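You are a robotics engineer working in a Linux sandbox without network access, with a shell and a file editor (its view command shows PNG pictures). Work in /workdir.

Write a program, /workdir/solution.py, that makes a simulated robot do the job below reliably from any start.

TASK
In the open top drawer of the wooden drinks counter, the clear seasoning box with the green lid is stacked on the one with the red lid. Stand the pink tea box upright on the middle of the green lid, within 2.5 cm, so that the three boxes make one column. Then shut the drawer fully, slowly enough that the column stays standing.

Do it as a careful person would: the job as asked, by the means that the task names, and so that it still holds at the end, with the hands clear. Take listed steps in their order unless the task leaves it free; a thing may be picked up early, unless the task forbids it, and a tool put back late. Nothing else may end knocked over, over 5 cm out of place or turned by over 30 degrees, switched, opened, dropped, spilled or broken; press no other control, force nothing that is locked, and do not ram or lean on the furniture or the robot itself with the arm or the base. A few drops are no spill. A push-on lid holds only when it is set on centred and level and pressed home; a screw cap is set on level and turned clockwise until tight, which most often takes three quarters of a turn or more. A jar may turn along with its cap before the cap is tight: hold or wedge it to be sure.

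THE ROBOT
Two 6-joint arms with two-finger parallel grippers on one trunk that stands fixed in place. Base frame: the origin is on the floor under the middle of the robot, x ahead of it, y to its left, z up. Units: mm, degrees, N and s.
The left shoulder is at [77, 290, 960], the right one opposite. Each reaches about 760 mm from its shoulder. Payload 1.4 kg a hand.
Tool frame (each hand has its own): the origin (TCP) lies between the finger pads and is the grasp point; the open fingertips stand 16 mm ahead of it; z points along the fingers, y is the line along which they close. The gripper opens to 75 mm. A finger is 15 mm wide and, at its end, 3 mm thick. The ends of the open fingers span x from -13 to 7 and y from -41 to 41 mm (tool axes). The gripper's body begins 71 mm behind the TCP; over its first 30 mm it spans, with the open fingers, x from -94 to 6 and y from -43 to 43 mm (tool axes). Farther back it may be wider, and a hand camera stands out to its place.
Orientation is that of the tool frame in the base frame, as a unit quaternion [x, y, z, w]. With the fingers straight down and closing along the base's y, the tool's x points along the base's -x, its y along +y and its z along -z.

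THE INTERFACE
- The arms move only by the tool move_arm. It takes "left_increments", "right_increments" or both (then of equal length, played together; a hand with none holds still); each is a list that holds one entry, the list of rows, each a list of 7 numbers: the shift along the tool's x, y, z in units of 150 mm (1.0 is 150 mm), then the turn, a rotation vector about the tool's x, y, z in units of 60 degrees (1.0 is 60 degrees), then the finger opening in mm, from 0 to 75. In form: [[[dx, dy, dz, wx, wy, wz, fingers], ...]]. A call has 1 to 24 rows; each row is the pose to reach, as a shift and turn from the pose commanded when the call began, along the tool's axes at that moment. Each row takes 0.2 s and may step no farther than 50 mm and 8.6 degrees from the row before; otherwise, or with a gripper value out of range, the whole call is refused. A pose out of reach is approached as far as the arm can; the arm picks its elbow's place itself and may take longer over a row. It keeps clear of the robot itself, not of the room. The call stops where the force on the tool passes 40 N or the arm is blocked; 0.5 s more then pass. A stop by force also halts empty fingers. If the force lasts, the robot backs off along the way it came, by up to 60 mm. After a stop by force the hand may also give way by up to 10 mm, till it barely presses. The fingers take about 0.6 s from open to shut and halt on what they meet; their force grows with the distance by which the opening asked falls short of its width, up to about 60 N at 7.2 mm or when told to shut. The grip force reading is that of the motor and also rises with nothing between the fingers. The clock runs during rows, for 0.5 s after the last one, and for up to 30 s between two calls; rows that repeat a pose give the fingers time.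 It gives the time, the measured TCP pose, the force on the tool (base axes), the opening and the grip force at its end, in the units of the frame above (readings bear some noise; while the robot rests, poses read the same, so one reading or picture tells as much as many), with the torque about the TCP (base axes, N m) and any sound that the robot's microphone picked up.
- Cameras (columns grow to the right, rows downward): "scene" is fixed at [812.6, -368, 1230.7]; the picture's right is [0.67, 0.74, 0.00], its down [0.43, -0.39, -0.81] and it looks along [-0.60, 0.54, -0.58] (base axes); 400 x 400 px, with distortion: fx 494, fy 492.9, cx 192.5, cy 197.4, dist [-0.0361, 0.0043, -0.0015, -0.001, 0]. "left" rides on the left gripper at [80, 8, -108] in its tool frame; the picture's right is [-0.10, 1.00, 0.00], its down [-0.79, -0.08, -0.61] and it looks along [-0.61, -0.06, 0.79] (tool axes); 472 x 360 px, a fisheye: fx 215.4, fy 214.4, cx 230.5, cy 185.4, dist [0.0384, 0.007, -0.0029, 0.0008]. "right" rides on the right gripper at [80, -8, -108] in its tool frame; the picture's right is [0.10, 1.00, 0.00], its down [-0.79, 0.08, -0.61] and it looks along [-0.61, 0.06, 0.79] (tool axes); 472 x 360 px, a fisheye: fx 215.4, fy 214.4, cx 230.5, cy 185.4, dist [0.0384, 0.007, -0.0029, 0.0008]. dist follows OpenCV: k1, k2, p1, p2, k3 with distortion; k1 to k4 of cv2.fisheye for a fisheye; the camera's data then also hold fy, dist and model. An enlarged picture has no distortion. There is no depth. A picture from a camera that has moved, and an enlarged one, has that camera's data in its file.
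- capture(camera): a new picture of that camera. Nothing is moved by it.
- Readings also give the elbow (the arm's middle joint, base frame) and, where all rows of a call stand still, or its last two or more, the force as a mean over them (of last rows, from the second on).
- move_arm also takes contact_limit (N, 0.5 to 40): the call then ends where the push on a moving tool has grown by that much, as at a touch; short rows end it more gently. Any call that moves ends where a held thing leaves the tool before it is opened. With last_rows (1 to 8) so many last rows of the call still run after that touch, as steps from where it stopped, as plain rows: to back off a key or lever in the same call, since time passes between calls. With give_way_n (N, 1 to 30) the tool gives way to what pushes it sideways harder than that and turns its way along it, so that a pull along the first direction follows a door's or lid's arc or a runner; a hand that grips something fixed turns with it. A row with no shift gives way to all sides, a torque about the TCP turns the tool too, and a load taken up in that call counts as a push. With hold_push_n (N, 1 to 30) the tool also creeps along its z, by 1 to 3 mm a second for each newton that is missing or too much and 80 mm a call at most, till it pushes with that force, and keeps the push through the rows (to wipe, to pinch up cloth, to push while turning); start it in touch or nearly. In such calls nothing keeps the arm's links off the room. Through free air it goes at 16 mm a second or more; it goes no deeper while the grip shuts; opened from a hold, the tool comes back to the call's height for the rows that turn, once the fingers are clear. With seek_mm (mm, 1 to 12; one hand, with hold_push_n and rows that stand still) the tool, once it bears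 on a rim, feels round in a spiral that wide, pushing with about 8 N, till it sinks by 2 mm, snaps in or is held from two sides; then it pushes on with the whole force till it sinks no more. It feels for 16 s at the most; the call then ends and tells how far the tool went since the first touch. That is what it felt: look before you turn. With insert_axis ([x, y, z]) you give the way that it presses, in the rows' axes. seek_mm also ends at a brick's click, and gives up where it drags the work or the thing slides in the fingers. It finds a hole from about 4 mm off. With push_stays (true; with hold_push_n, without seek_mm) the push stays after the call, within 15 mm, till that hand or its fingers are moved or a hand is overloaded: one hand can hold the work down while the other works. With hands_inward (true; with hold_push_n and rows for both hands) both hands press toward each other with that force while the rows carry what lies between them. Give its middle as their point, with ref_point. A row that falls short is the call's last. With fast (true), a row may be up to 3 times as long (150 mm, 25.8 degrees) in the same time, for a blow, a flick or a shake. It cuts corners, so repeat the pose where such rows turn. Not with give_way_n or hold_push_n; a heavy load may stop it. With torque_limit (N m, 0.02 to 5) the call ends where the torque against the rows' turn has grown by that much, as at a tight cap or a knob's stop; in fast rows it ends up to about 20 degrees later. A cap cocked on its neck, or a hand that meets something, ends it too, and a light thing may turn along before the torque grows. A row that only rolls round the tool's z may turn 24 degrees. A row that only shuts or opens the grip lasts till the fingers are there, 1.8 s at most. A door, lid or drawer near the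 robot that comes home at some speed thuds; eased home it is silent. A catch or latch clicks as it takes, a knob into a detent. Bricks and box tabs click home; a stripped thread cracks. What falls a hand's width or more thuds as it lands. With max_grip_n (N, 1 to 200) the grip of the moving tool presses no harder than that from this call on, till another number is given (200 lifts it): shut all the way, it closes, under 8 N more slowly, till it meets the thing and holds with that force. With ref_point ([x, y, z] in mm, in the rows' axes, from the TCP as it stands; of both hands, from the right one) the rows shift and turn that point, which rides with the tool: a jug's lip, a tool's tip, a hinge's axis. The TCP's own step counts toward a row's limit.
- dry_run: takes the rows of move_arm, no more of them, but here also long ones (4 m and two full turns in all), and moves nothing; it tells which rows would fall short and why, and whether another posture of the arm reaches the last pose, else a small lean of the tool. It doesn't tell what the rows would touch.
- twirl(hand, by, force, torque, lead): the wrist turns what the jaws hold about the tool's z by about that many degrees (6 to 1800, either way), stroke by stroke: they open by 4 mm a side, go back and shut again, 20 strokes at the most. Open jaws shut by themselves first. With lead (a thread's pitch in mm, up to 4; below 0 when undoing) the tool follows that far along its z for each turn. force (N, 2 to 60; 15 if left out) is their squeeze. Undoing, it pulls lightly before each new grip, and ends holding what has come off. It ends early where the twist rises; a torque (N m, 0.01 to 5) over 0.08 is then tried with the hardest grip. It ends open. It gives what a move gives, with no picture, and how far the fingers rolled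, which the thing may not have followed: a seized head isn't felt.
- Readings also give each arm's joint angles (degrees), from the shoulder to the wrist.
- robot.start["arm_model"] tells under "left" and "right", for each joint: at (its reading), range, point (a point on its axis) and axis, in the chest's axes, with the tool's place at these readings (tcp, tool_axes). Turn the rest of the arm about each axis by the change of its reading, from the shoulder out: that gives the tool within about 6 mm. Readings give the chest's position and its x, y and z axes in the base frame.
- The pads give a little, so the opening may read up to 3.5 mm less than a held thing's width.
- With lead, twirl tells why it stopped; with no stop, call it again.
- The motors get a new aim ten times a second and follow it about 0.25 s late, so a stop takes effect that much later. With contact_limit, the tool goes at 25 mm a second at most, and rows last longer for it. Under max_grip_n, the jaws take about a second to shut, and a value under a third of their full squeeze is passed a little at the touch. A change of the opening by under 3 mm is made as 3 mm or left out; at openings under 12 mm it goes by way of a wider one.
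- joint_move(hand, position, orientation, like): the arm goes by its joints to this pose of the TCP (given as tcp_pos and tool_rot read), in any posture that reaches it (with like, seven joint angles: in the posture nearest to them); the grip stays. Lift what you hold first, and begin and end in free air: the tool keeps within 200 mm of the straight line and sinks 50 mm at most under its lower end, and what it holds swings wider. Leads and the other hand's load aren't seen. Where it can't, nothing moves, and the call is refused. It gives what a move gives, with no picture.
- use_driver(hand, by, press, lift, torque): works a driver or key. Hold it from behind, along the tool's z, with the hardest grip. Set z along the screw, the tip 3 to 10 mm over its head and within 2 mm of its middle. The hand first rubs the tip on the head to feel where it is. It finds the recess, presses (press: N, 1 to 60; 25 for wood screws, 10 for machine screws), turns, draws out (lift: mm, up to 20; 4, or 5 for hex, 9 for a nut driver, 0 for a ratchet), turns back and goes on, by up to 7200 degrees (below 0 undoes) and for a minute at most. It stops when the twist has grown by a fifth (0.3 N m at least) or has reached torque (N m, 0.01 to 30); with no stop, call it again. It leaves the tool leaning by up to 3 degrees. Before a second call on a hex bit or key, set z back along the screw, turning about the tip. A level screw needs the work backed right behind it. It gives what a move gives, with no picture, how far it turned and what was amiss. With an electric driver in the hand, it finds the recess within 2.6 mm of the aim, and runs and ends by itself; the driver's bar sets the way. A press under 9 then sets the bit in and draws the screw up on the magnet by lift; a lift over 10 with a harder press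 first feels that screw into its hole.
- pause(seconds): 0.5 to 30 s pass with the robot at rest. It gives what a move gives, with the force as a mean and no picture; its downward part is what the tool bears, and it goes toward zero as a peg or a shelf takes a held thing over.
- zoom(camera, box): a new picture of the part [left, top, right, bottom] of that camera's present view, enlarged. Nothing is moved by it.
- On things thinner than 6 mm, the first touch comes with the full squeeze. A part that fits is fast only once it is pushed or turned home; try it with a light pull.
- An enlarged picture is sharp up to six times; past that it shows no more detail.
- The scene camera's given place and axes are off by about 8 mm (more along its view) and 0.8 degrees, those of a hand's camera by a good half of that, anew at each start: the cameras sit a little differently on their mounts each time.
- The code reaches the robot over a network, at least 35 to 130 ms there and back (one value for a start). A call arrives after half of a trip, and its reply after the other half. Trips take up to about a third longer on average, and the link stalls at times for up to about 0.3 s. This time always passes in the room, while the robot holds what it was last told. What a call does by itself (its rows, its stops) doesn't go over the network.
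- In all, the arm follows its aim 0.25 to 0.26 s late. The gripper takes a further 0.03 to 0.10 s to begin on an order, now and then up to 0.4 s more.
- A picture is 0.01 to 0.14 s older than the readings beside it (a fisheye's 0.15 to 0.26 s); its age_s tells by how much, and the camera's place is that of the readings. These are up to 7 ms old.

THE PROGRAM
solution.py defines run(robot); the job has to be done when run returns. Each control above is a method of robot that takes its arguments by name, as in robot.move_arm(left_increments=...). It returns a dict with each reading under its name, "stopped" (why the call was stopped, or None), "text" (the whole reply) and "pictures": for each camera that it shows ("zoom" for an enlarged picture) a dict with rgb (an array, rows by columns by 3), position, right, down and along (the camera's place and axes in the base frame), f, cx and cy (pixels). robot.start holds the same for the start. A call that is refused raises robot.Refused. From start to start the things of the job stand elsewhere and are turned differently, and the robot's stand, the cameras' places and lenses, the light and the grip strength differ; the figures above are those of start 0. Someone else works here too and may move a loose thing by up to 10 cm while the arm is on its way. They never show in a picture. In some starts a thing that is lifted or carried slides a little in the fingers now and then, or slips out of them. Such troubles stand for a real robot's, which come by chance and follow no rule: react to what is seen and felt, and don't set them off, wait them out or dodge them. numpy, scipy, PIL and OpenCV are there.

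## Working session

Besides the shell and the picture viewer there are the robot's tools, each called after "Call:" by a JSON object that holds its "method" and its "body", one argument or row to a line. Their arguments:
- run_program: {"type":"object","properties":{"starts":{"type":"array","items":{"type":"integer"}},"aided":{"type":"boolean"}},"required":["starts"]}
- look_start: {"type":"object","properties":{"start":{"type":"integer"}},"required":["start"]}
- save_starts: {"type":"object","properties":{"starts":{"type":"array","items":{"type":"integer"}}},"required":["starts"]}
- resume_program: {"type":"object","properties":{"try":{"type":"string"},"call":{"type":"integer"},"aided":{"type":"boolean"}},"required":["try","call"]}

Start 0 reads:
t: 0.0
left_tcp_pos: [307.1, 132.6, 969.6]
left_tool_rot: [0.002, 1.0, 0.003, 0.002]
left_wrist_force: [-0.7, -0.1, -0.5]
left_ft_torque: [0.04, 0.01, 0.0]
left_finger_gap: 75.0
left_grasp_force: 0.1
left_joint angles: [30.1, 13.9, 0.0, 91.3, 74.8, 90.4, 30.0]
left_elbow: [131.9, 258.1, 1216.0]
right_tcp_pos: [349.3, -182.6, 964.4]
right_tool_rot: [0.0, 1.0, 0.003, -0.001]
right_wrist_force: [-0.3, -0.1, 0.4]
right_ft_torque: [0.05, -0.01, 0.01]
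right_finger_gap: 75.0
right_grasp_force: 0.0
right_joint angles: [19.2, 17.9, 0.0, 87.4, 74.7, 89.7, 19.2]
right_elbow: [156.0, -267.0, 1211.2]
chest position: [-0.0, 0.1, 959.9]
chest axes: [[1.0, 0.0, 0.0], [0.0, 1.0, 0.0], [0.0, 0.0, 1.0]]
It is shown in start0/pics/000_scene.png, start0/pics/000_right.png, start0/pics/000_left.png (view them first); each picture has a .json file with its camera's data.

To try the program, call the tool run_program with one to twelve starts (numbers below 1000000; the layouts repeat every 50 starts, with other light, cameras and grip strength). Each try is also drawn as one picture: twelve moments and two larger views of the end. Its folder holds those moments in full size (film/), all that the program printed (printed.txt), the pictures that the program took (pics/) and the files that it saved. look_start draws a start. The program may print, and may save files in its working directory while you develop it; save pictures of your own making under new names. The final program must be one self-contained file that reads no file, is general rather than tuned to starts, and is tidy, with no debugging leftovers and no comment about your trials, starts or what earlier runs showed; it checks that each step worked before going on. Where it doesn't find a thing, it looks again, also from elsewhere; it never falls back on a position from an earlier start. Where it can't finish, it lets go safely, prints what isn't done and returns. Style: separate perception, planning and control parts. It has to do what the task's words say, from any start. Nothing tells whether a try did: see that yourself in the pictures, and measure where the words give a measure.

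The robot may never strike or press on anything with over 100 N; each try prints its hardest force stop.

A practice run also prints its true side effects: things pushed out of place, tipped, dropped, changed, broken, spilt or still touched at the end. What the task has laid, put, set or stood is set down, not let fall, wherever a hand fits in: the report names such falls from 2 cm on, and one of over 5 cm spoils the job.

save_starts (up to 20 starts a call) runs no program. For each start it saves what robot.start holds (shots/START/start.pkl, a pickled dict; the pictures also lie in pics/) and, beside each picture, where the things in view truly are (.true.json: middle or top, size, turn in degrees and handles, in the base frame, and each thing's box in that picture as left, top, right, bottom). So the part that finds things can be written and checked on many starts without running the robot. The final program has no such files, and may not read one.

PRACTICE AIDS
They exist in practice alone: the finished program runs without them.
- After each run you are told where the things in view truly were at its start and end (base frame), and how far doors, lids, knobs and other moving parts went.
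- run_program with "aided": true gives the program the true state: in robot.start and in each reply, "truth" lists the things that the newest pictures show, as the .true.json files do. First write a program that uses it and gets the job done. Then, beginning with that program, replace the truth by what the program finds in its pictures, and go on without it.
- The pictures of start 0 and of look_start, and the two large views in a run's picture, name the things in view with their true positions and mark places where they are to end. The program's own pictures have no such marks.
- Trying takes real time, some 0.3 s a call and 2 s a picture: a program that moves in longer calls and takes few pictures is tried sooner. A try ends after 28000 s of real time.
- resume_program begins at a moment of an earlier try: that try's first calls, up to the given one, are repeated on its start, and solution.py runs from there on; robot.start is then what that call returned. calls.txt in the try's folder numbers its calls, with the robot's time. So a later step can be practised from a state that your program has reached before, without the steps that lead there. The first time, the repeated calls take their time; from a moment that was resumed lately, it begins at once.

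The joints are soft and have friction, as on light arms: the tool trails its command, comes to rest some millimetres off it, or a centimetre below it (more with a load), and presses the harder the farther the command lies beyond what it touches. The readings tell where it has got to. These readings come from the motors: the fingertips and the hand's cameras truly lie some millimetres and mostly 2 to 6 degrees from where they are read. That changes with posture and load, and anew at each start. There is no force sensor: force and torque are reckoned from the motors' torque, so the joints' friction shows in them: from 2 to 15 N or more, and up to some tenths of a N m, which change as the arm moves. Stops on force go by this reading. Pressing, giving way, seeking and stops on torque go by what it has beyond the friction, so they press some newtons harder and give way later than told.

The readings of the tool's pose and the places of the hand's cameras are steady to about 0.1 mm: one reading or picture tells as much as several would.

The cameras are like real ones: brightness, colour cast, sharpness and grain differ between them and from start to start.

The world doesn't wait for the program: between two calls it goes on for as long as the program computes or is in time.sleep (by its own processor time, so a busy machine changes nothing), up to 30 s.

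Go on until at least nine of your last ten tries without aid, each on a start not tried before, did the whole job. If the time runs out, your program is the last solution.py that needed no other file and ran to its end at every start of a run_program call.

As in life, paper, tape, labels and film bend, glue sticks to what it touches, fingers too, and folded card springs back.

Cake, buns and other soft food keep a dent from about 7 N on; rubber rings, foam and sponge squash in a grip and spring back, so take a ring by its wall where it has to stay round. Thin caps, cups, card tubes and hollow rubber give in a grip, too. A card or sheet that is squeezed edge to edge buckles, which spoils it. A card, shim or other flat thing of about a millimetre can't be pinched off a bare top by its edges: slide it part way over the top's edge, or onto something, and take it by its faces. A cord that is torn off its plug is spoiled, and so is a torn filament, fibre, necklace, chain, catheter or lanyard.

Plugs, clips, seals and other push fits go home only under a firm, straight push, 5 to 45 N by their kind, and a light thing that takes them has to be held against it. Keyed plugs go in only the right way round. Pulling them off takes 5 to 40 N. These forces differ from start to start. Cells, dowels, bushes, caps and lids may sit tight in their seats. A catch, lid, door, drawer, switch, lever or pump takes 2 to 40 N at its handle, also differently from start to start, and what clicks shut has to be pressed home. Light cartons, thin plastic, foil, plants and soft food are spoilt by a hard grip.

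```bash
cd /workdir; ls -laR . | head -50; for f in start0/pics/*.json; do echo $f; cat $f; echo; done; nproc; free -g; python3 -V; pip list 2>/dev/null
```

```text
.:
total 16
drwxr-xr-x  4 agent agent 4096 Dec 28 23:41 .
drwxr-xr-x 22 root  root  4096 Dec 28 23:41 ..
drwxr-xr-x  2 agent agent 4096 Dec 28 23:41 pics
drwxr-xr-x  3 agent agent 4096 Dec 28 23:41 start0

./pics:
total 8
drwxr-xr-x 2 agent agent 4096 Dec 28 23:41 .
drwxr-xr-x 4 agent agent 4096 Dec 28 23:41 ..

./start0:
total 12
drwxr-xr-x 3 agent agent 4096 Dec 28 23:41 .
drwxr-xr-x 4 agent agent 4096 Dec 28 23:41 ..
drwxr-xr-x 2 agent agent 4096 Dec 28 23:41 pics

./start0/pics:
total 740
drwxr-xr-x 2 agent agent   4096 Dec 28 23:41 .
drwxr-xr-x 3 agent agent   4096 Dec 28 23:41 ..
-rw-r--r-- 1 agent agent    270 Jan  1  1970 000_left.json
-rw-r--r-- 1 agent agent 254041 Jan  1  1970 000_left.png
-rw-r--r-- 1 agent agent    271 Jan  1  1970 000_right.json
-rw-r--r-- 1 agent agent 261901 Jan  1  1970 000_right.png
-rw-r--r-- 1 agent agent    275 Jan  1  1970 000_scene.json
-rw-r--r-- 1 agent agent 214738 Jan  1  1970 000_scene.png
start0/pics/000_left.json
{"position": [226.3, 139.6, 1077.2], "right": [0.1014, 0.9948, 0.005], "down": [0.7846, -0.0831, 0.6144], "along": [0.6116, -0.0583, -0.789], "f": 215.4, "cx": 230.5, "cy": 185.4, "fy": 214.4, "dist": [0.0384, 0.007, -0.0029, 0.0008], "model": "fisheye", "age_s": 0.172}
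start0/pics/000_right.json
{"position": [270.3, -191.8, 1072.5], "right": [-0.097, 0.9953, 0.0044], "down": [0.7886, 0.0742, 0.6103], "along": [0.6071, 0.0627, -0.7921], "f": 215.4, "cx": 230.5, "cy": 185.4, "fy": 214.4, "dist": [0.0384, 0.007, -0.0029, 0.0008], "model": "fisheye", "age_s": 0.205}
start0/pics/000_scene.json
{"position": [812.6, -368.0, 1230.7], "right": [0.6689, 0.7433, 0.0], "down": [0.4346, -0.3911, -0.8113], "along": [-0.6031, 0.5427, -0.5846], "f": 494.0, "cx": 192.5, "cy": 197.4, "fy": 492.9, "dist": [-0.0361, 0.0043, -0.0015, -0.001, 0], "model": "radial", "age_s": 0.068}
2
               total        used        free      shared  buff/cache   available
Mem:               3           0           3           0           0           3
Swap:              0           0           0
Python 3.13.15
```

View /workdir/start0/pics/000_scene.png

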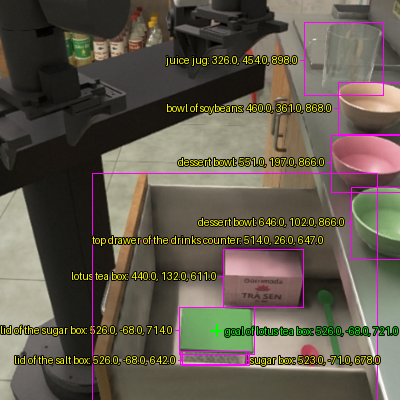

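View /workdir/start0/pics/000_right.png

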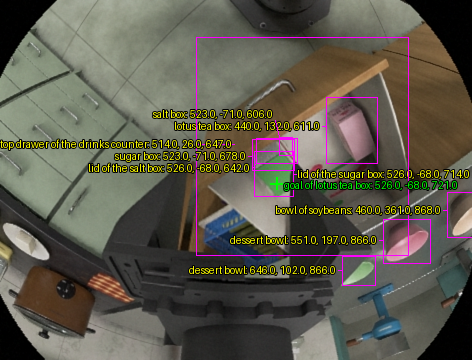

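View /workdir/start0/pics/000_left.png

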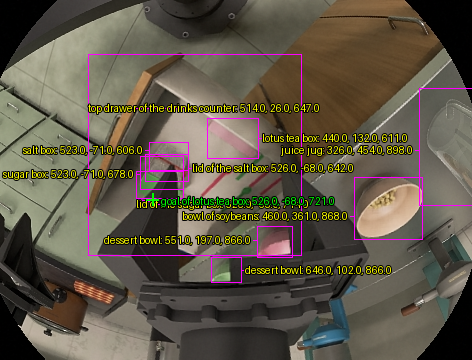

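Call:
{"method": "save_starts", "body": {
  "starts": [0,1,2,3,4,5,6,7,8,9,10,11,12,13,14,15,16,17,18,19]
}}

```text
shots/0: start.pkl, pics/000_scene.true.json, pics/000_right.true.json, pics/000_left.true.json
shots/1: start.pkl, pics/000_scene.true.json, pics/000_right.true.json, pics/000_left.true.json
shots/2: start.pkl, pics/000_scene.true.json, pics/000_right.true.json, pics/000_left.true.json
shots/3: start.pkl, pics/000_scene.true.json, pics/000_right.true.json, pics/000_left.true.json
shots/4: start.pkl, pics/000_scene.true.json, pics/000_right.true.json, pics/000_left.true.json
shots/5: start.pkl, pics/000_scene.true.json, pics/000_right.true.json, pics/000_left.true.json
shots/6: start.pkl, pics/000_scene.true.json, pics/000_right.true.json, pics/000_left.true.json
shots/7: start.pkl, pics/000_scene.true.json, pics/000_right.true.json, pics/000_left.true.json
shots/8: start.pkl, pics/000_scene.true.json, pics/000_right.true.json, pics/000_left.true.json
shots/9: start.pkl, pics/000_scene.true.json, pics/000_right.true.json, pics/000_left.true.json
shots/10: start.pkl, pics/000_scene.true.json, pics/000_right.true.json, pics/000_left.true.json
shots/11: start.pkl, pics/000_scene.true.json, pics/000_right.true.json, pics/000_left.true.json
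shots/12: start.pkl, pics/000_scene.true.json, pics/000_right.true.json, pics/000_left.true.json
shots/13: start.pkl, pics/000_scene.true.json, pics/000_right.true.json, pics/000_left.true.json
shots/14: start.pkl, pics/000_scene.true.json, pics/000_right.true.json, pics/000_left.true.json
shots/15: start.pkl, pics/000_scene.true.json, pics/000_right.true.json, pics/000_left.true.json
shots/16: start.pkl, pics/000_scene.true.json, pics/000_right.true.json, pics/000_left.true.json
shots/17: start.pkl, pics/000_scene.true.json, pics/000_right.true.json, pics/000_left.true.json
shots/18: start.pkl, pics/000_scene.true.json, pics/000_right.true.json, pics/000_left.true.json
shots/19: start.pkl, pics/000_scene.true.json, pics/000_right.true.json, pics/000_left.true.json
```

```bash
cd /workdir; ls -R shots | head -40; python3 -c "
import numpy, scipy, cv2, PIL
print(numpy.__version__, scipy.__version__, cv2.__version__, PIL.__version__)
try:
    import matplotlib; print(matplotlib.__version__)
except Exception as e: print(e)
"
```

```text
shots:
0
1
10
11
12
13
14
15
16
17
18
19
2
3
4
5
6
7
8
9

shots/0:
pics
start.pkl

shots/0/pics:
000_left.json
000_left.png
000_left.true.json
000_right.json
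000_right.png
000_right.true.json
000_scene.json
000_scene.png
000_scene.true.json

shots/1:
pics
start.pkl
2.3.5 1.16.1 4.12.0 12.3.0
No module named 'matplotlib'
```

```bash
cd /workdir; cat shots/0/pics/000_scene.true.json; echo; cat shots/0/pics/000_right.true.json; echo; python3 -c "
import pickle
s=pickle.load(open('shots/0/start.pkl','rb'))
for k,v in s.items():
    if k=='pictures':
        for c,p in v.items(): print(c,{a:(b if a!='rgb' else b.shape) for a,b in p.items()})
    else: print(k,':',v)
"
```

```text
{"time_s": 0.0, "things": [{"name": "lotus tea box", "centre": [440.0, 132.0, 611.0], "size": [130.0, 65.0, 75.0], "yaw": -135.0, "tilt": 0, "foot_top_z": [574.0, 649.0], "box": [223, 249, 303, 307]}, {"name": "lid of the sugar box", "centre": [526.0, -68.0, 714.0], "handles": [[559.0, -35.0, 715.0]], "moves": "turns", "axis": [0.71, -0.71, 0.0], "pivot": [493.0, -101.0, 714.0], "now": -0.0, "shut_open": [0.0, 110.0], "box": [179, 307, 254, 354]}, {"name": "top drawer of the drinks counter", "centre": [514.0, 26.0, 647.0], "handles": [[361.0, -127.0, 701.0]], "moves": "slides", "axis": [-0.71, -0.71, 0.0], "now": 300.0, "shut_open": [0.0, 391.0], "box": [92, 173, 377, 408]}, {"name": "dessert bowl", "centre": [551.0, 197.0, 866.0], "size": [104.0, 99.0, 51.0], "yaw": 135.0, "tilt": 0, "foot_top_z": [840.0, 891.0], "box": [331, 135, 403, 192]}, {"name": "bowl of soybeans", "centre": [460.0, 361.0, 868.0], "size": [120.0, 114.0, 56.0], "yaw": 135.0, "tilt": 0, "foot_top_z": [840.0, 896.0], "box": [338, 82, 403, 134]}, {"name": "juice jug", "centre": [326.0, 454.0, 898.0], "size": [137.0, 98.0, 115.0], "yaw": -135.0, "tilt": 0, "foot_top_z": [840.0, 955.0], "handles": [[283.0, 410.0, 906.0]], "box": [304, 22, 383, 95]}, {"name": "dessert bowl", "centre": [646.0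, 102.0, 866.0], "size": [104.0, 99.0, 51.0], "yaw": 135.0, "tilt": 0, "foot_top_z": [840.0, 891.0], "box": [351, 187, 403, 259]}, {"name": "sugar box", "centre": [523.0, -71.0, 678.0], "size": [70.0, 85.0, 65.0], "yaw": 135.0, "tilt": 0, "foot_top_z": [646.0, 711.0], "box": [180, 351, 246, 364]}, {"name": "lid of the salt box", "centre": [526.0, -68.0, 642.0], "handles": [[559.0, -35.0, 643.0]], "moves": "turns", "axis": [0.71, -0.71, 0.0], "pivot": [493.0, -101.0, 642.0], "now": -0.0, "shut_open": [0.0, 110.0], "box": [182, 351, 249, 365]}, {"name": "salt box", "centre": [523.0, -71.0, 606.0], "size": [70.0, 85.0, 65.0], "yaw": 135.0, "tilt": 0, "foot_top_z": [574.0, 639.0]}]}
{"time_s": 0.0, "things": [{"name": "lotus tea box", "centre": [440.0, 132.0, 611.0], "size": [130.0, 65.0, 75.0], "yaw": -135.0, "tilt": 0, "foot_top_z": [574.0, 649.0], "box": [326, 97, 377, 163]}, {"name": "lid of the sugar box", "centre": [526.0, -68.0, 714.0], "handles": [[559.0, -35.0, 715.0]], "moves": "turns", "axis": [0.71, -0.71, 0.0], "pivot": [493.0, -101.0, 714.0], "now": -0.0, "shut_open": [0.0, 110.0], "box": [254, 151, 293, 196]}, {"name": "top drawer of the drinks counter", "centre": [514.0, 26.0, 647.0], "handles": [[361.0, -127.0, 701.0]], "moves": "slides", "axis": [-0.71, -0.71, 0.0], "now": 300.0, "shut_open": [0.0, 391.0], "box": [196, 37, 408, 255]}, {"name": "dessert bowl", "centre": [551.0, 197.0, 866.0], "size": [104.0, 99.0, 51.0], "yaw": 135.0, "tilt": 0, "foot_top_z": [840.0, 891.0], "box": [383, 219, 430, 263]}, {"name": "bowl of soybeans", "centre": [460.0, 361.0, 868.0], "size": [120.0, 114.0, 56.0], "yaw": 135.0, "tilt": 0, "foot_top_z": [840.0, 896.0], "box": [447, 192, 487, 237]}, {"name": "juice jug", "centre": [326.0, 454.0, 898.0], "size": [137.0, 98.0, 115.0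], "yaw": -135.0, "tilt": 0, "foot_top_z": [840.0, 955.0], "handles": [[283.0, 410.0, 906.0]]}, {"name": "dessert bowl", "centre": [646.0, 102.0, 866.0], "size": [104.0, 99.0, 51.0], "yaw": 135.0, "tilt": 0, "foot_top_z": [840.0, 891.0], "box": [342, 256, 375, 285]}, {"name": "sugar box", "centre": [523.0, -71.0, 678.0], "size": [70.0, 85.0, 65.0], "yaw": 135.0, "tilt": 0, "foot_top_z": [646.0, 711.0], "box": [252, 139, 294, 170]}, {"name": "lid of the salt box", "centre": [526.0, -68.0, 642.0], "handles": [[559.0, -35.0, 643.0]], "moves": "turns", "axis": [0.71, -0.71, 0.0], "pivot": [493.0, -101.0, 642.0], "now": -0.0, "shut_open": [0.0, 110.0], "box": [256, 138, 297, 163]}, {"name": "salt box", "centre": [523.0, -71.0, 606.0], "size": [70.0, 85.0, 65.0], "yaw": 135.0, "tilt": 0, "foot_top_z": [574.0, 639.0], "box": [279, 137, 292, 155]}]}
stopped : None
text : t: 0.0
left_tcp_pos: [307.1, 132.6, 969.6]
left_tool_rot: [0.002, 1.0, 0.003, 0.002]
left_wrist_force: [-0.7, -0.1, -0.5]
left_ft_torque: [0.04, 0.01, 0.0]
left_finger_gap: 75.0
left_grasp_force: 0.1
left_joint angles: [30.1, 13.9, 0.0, 91.3, 74.8, 90.4, 30.0]
left_elbow: [131.9, 258.1, 1216.0]
right_tcp_pos: [349.3, -182.6, 964.4]
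right_tool_rot: [0.0, 1.0, 0.003, -0.001]
right_wrist_force: [-0.3, -0.1, 0.4]
right_ft_torque: [0.05, -0.01, 0.01]
right_finger_gap: 75.0
right_grasp_force: 0.0
right_joint angles: [19.2, 17.9, 0.0, 87.4, 74.7, 89.7, 19.2]
right_elbow: [156.0, -267.0, 1211.2]
chest position: [-0.0, 0.1, 959.9]
chest axes: [[1.0, 0.0, 0.0], [0.0, 1.0, 0.0], [0.0, 0.0, 1.0]]
t : 0.0
left_tcp_pos : [307.1, 132.6, 969.6]
left_tool_rot : [0.002, 1.0, 0.003, 0.002]
left_wrist_force : [-0.7, -0.1, -0.5]
left_ft_torque : [0.04, 0.01, 0.0]
left_finger_gap : 75.0
left_grasp_force : 0.1
left_joint angles : [30.1, 13.9, 0.0, 91.3, 74.8, 90.4, 30.0]
left_elbow : [131.9, 258.1, 1216.0]
right_tcp_pos : [349.3, -182.6, 964.4]
right_tool_rot : [0.0, 1.0, 0.003, -0.001]
right_wrist_force : [-0.3, -0.1, 0.4]
right_ft_torque : [0.05, -0.01, 0.01]
right_finger_gap : 75.0
right_grasp_force : 0.0
right_joint angles : [19.2, 17.9, 0.0, 87.4, 74.7, 89.7, 19.2]
right_elbow : [156.0, -267.0, 1211.2]
chest position : [-0.0, 0.1, 959.9]
chest axes : [[1.0, 0.0, 0.0], [0.0, 1.0, 0.0], [0.0, 0.0, 1.0]]
scene {'position': array([ 812.6, -368. , 1230.7]), 'right': array([0.6689, 0.7433, 0.    ]), 'down': array([ 0.4346, -0.3911, -0.8113]), 'along': array([-0.6031,  0.5427, -0.5846]), 'f': 494.0, 'cx': 192.5, 'cy': 197.4, 'fy': 492.9, 'dist': array([-0.0361,  0.0043, -0.0015, -0.001 ,  0.    ]), 'model': 'radial', 'age_s': 0.068, 'rgb': (400, 400, 3)}
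right {'position': array([ 270.3, -191.8, 1072.5]), 'right': array([-0.097 ,  0.9953,  0.0044]), 'down': array([0.7886, 0.0742, 0.6103]), 'along': array([ 0.6071,  0.0627, -0.7921]), 'f': 215.4, 'cx': 230.5, 'cy': 185.4, 'fy': 214.4, 'dist': array([ 0.0384,  0.007 , -0.0029,  0.0008]), 'model': 'fisheye', 'age_s': 0.205, 'rgb': (360, 472, 3)}
left {'position': array([ 226.3,  139.6, 1077.2]), 'right': array([0.1014, 0.9948, 0.005 ]), 'down': array([ 0.7846, -0.0831,  0.6144]), 'along': array([ 0.6116, -0.0583, -0.789 ]), 'f': 215.4, 'cx': 230.5, 'cy': 185.4, 'fy': 214.4, 'dist': array([ 0.0384,  0.007 , -0.0029,  0.0008]), 'model': 'fisheye', 'age_s': 0.172, 'rgb': (360, 472, 3)}
arm_model : {'left': {'at': [30.14, 13.95, 0.0, 91.26, 74.76, 90.41, 29.96], 'range': [[-148.0, 173.0], [-88.0, 118.0], [0.0, 0.0], [2.0, 175.0], [-88.0, 88.0], [2.0, 178.0], [-118.0, 118.0]], 'point': [[60.0, 300.0, -40.9], [77.3, 289.9, 0.0], [77.3, 289.9, 0.0], [132.3, 258.0, 256.2], [350.4, 131.4, 249.9], [384.6, 111.6, 175.9], [350.6, 131.6, 140.6]], 'axis': [[0.0, 0.0, -1.0], [0.5021, 0.8648, 0.0], [0.0, 0.0, 0.0], [0.5021, 0.8648, 0.0], [0.5021, 0.8648, 0.0], [0.8648, -0.5021, 0.0007], [-0.0042, -0.0059, 1.0]], 'slides': [False, False, False, False, False, False, False], 'tcp': [307.1, 132.5, 9.4], 'tool_axes': [[-1.0, 0.0031, -0.0042], [0.0031, 1.0, 0.0059], [0.0042, 0.0059, -1.0]]}, 'right': {'at': [19.24, 17.92, 0.0, 87.37, 74.72, 89.66, 19.23], 'range': [[-148.0, 173.0], [-88.0, 118.0], [0.0, 0.0], [2.0, 175.0], [-88.0, 88.0], [2.0, 178.0], [-118.0, 118.0]], 'point': [[60.0, -300.0, -40.9], [78.9, -293.4, 0.0], [78.9, -293.4, 0.0], [155.6, -266.6, 251.2], [393.6, -183.5, 244.5], [430.9, -170.5, 170.5], [393.6, -183.3, 135.2]], 'axis': [[0.0, 0.0, 1.0], [-0.3296, 0.9441, 0.0], [0.0, 0.0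, 0.0], [-0.3296, 0.9441, 0.0], [-0.3296, 0.9441, 0.0], [-0.9441, -0.3296, 0.0001], [-0.0021, 0.0056, -1.0]], 'slides': [False, False, False, False, False, False, False], 'tcp': [349.3, -182.6, 4.3], 'tool_axes': [[-1.0, -0.0003, 0.0021], [-0.0003, 1.0, 0.0056], [-0.0021, 0.0056, -1.0]]}}
```

```bash
cd /workdir; cat > mont.py <<'E'
import sys,cv2,numpy as np
def mont(files,out,cols=4,scale=1.0,labels=None):
    ims=[cv2.imread(f) if isinstance(f,str) else f for f in files]
    ims=[cv2.resize(i,None,fx=scale,fy=scale,interpolation=cv2.INTER_CUBIC) for i in ims]
    h=max(i.shape[0] for i in ims);w=max(i.shape[1] for i in ims)
    rows=(len(ims)+cols-1)//cols
    M=np.zeros((rows*h,cols*w,3),np.uint8)
    for k,i in enumerate(ims):
        r,c=divmod(k,cols);M[r*h:r*h+i.shape[0],c*w:c*w+i.shape[1]]=i
        if labels: cv2.putText(M,str(labels[k]),(c*w+4,r*h+16),0,0.55,(0,255,255),2)
    cv2.imwrite(out,M)
E
mkdir -p v; python3 -c "
from mont import mont
for c in ['scene','left','right']:
    mont([f'shots/{i}/pics/000_{c}.png' for i in range(12)],f'v/m_{c}.png',4,1.0,list(range(12)))
"
```

```text
(no output)
```

View /workdir/v/m_scene.png

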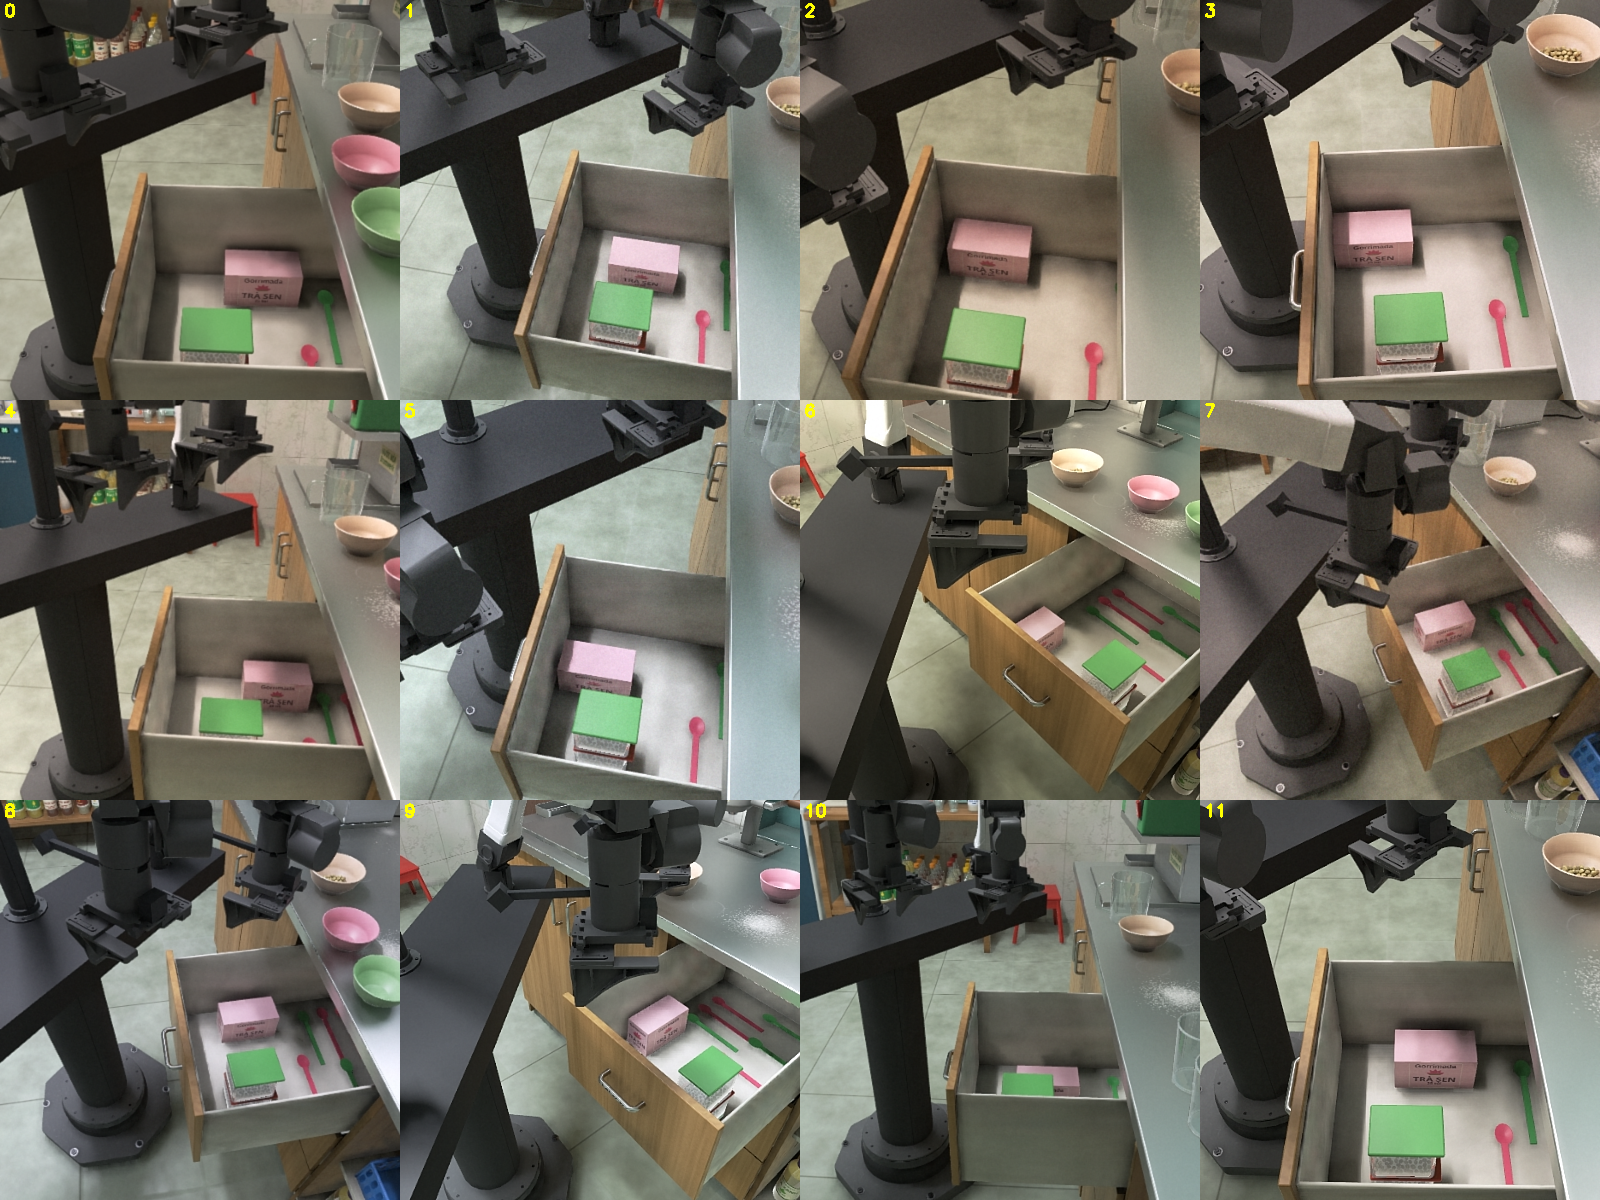

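View /workdir/v/m_left.png

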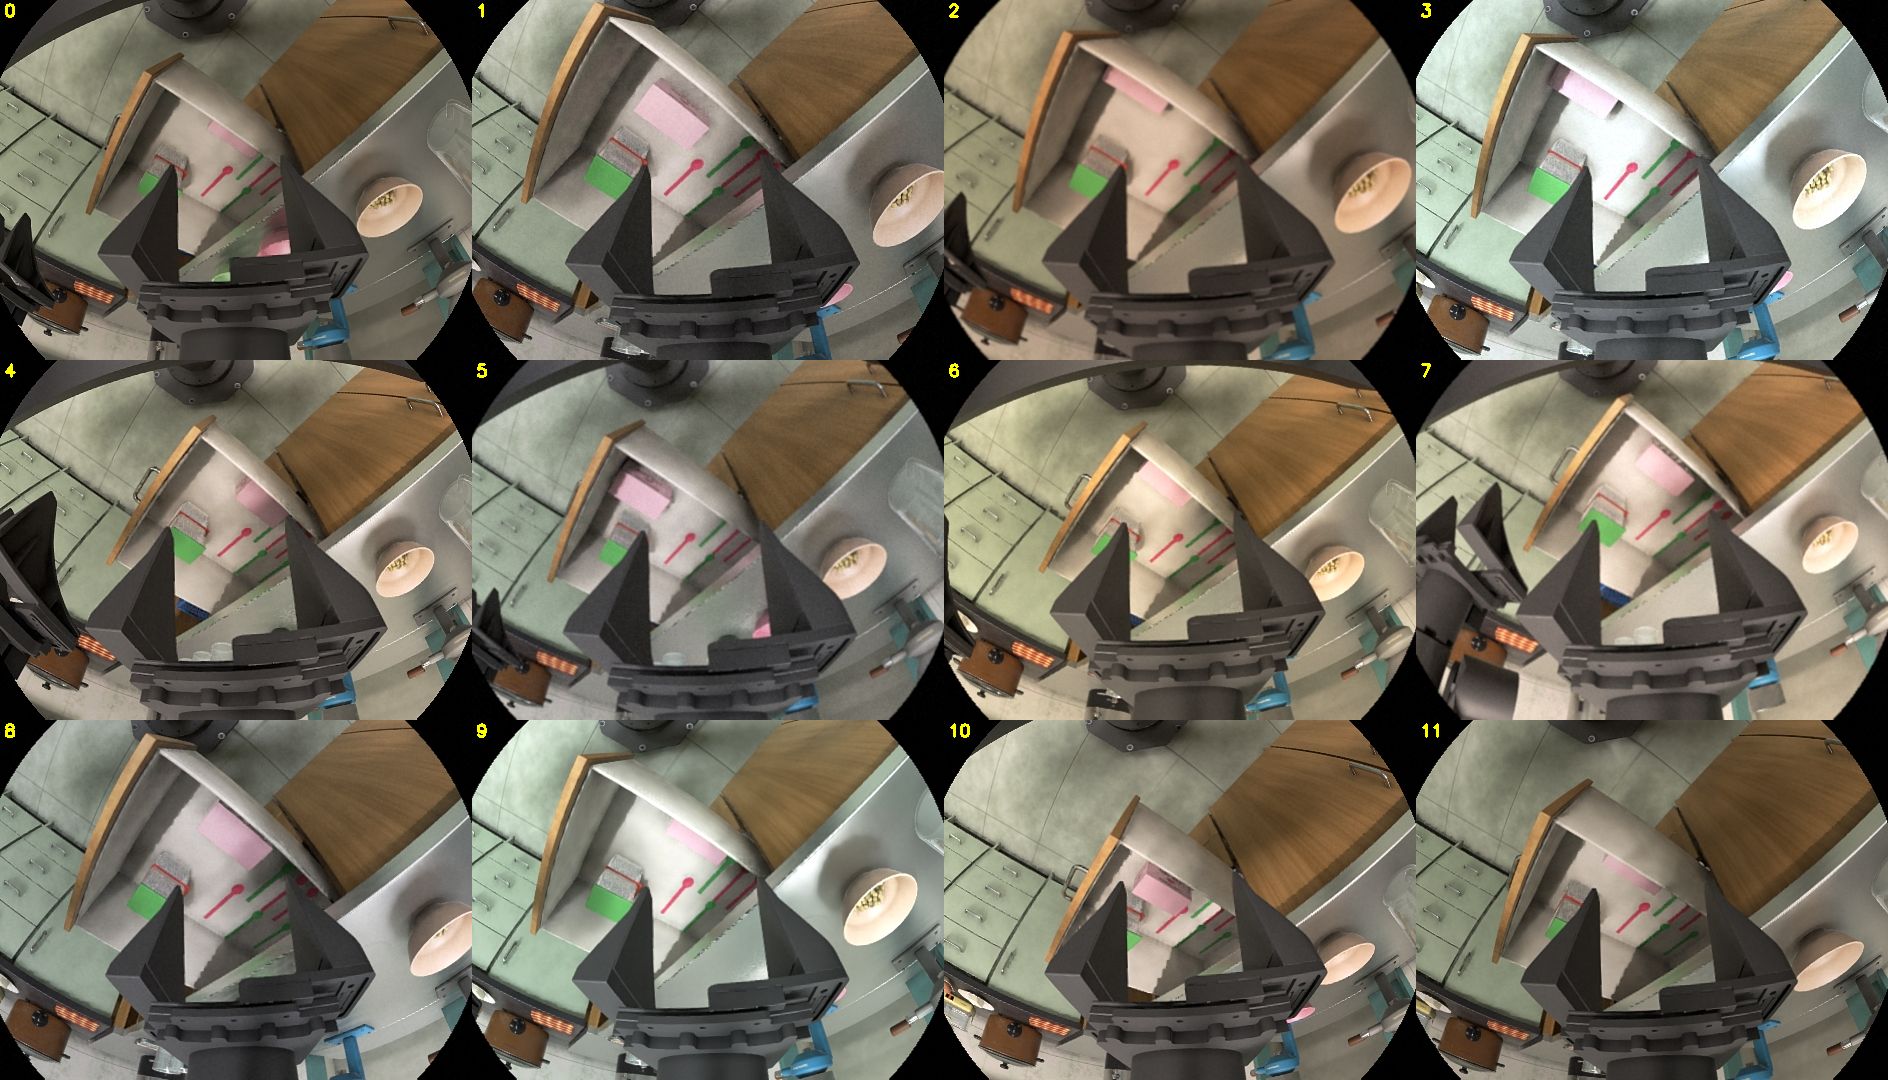

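View /workdir/v/m_right.png

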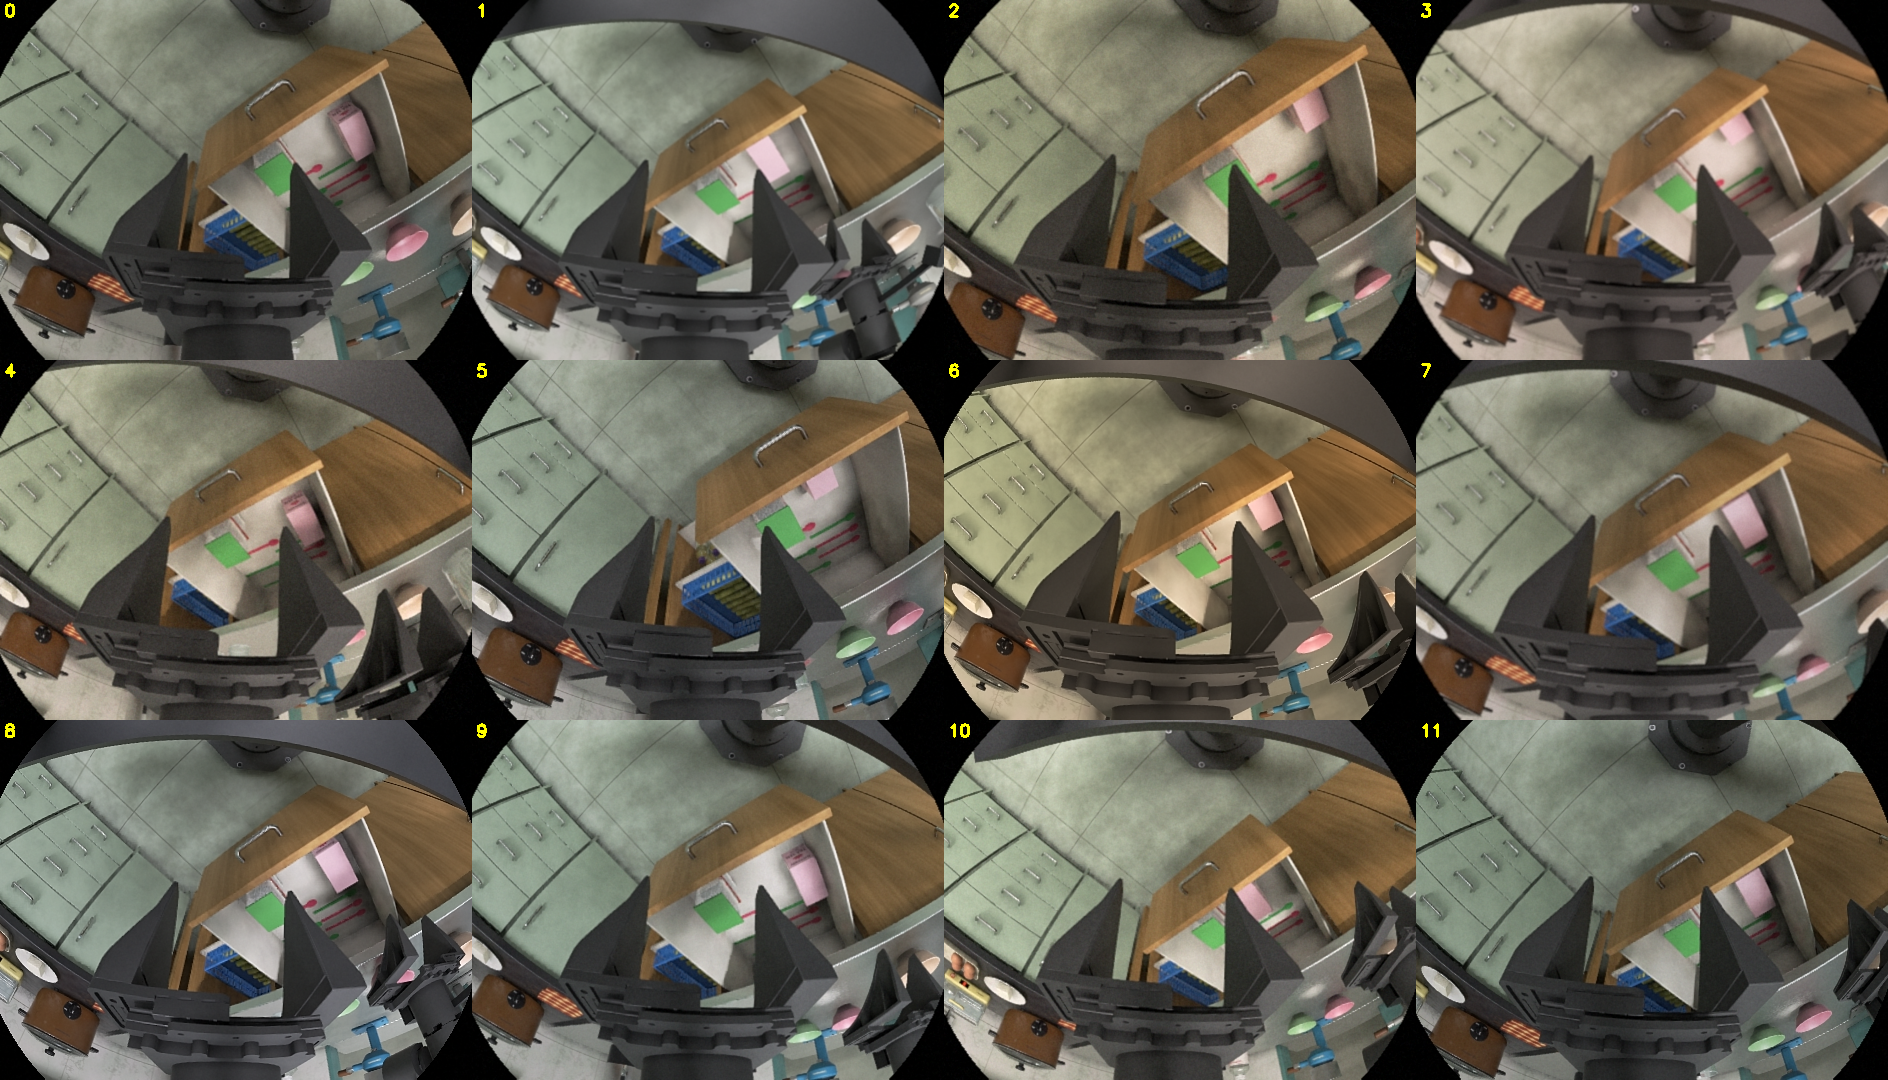

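Call:
{"method": "save_starts", "body": {
  "starts": [20,21,22,23,24,25,26,27,28,29]
}}

```text
shots/20: start.pkl, pics/000_scene.true.json, pics/000_right.true.json, pics/000_left.true.json
shots/21: start.pkl, pics/000_scene.true.json, pics/000_right.true.json, pics/000_left.true.json
shots/22: start.pkl, pics/000_scene.true.json, pics/000_right.true.json, pics/000_left.true.json
shots/23: start.pkl, pics/000_scene.true.json, pics/000_right.true.json, pics/000_left.true.json
shots/24: start.pkl, pics/000_scene.true.json, pics/000_right.true.json, pics/000_left.true.json
shots/25: start.pkl, pics/000_scene.true.json, pics/000_right.true.json, pics/000_left.true.json
shots/26: start.pkl, pics/000_scene.true.json, pics/000_right.true.json, pics/000_left.true.json
shots/27: start.pkl, pics/000_scene.true.json, pics/000_right.true.json, pics/000_left.true.json
shots/28: start.pkl, pics/000_scene.true.json, pics/000_right.true.json, pics/000_left.true.json
shots/29: start.pkl, pics/000_scene.true.json, pics/000_right.true.json, pics/000_left.true.json
```

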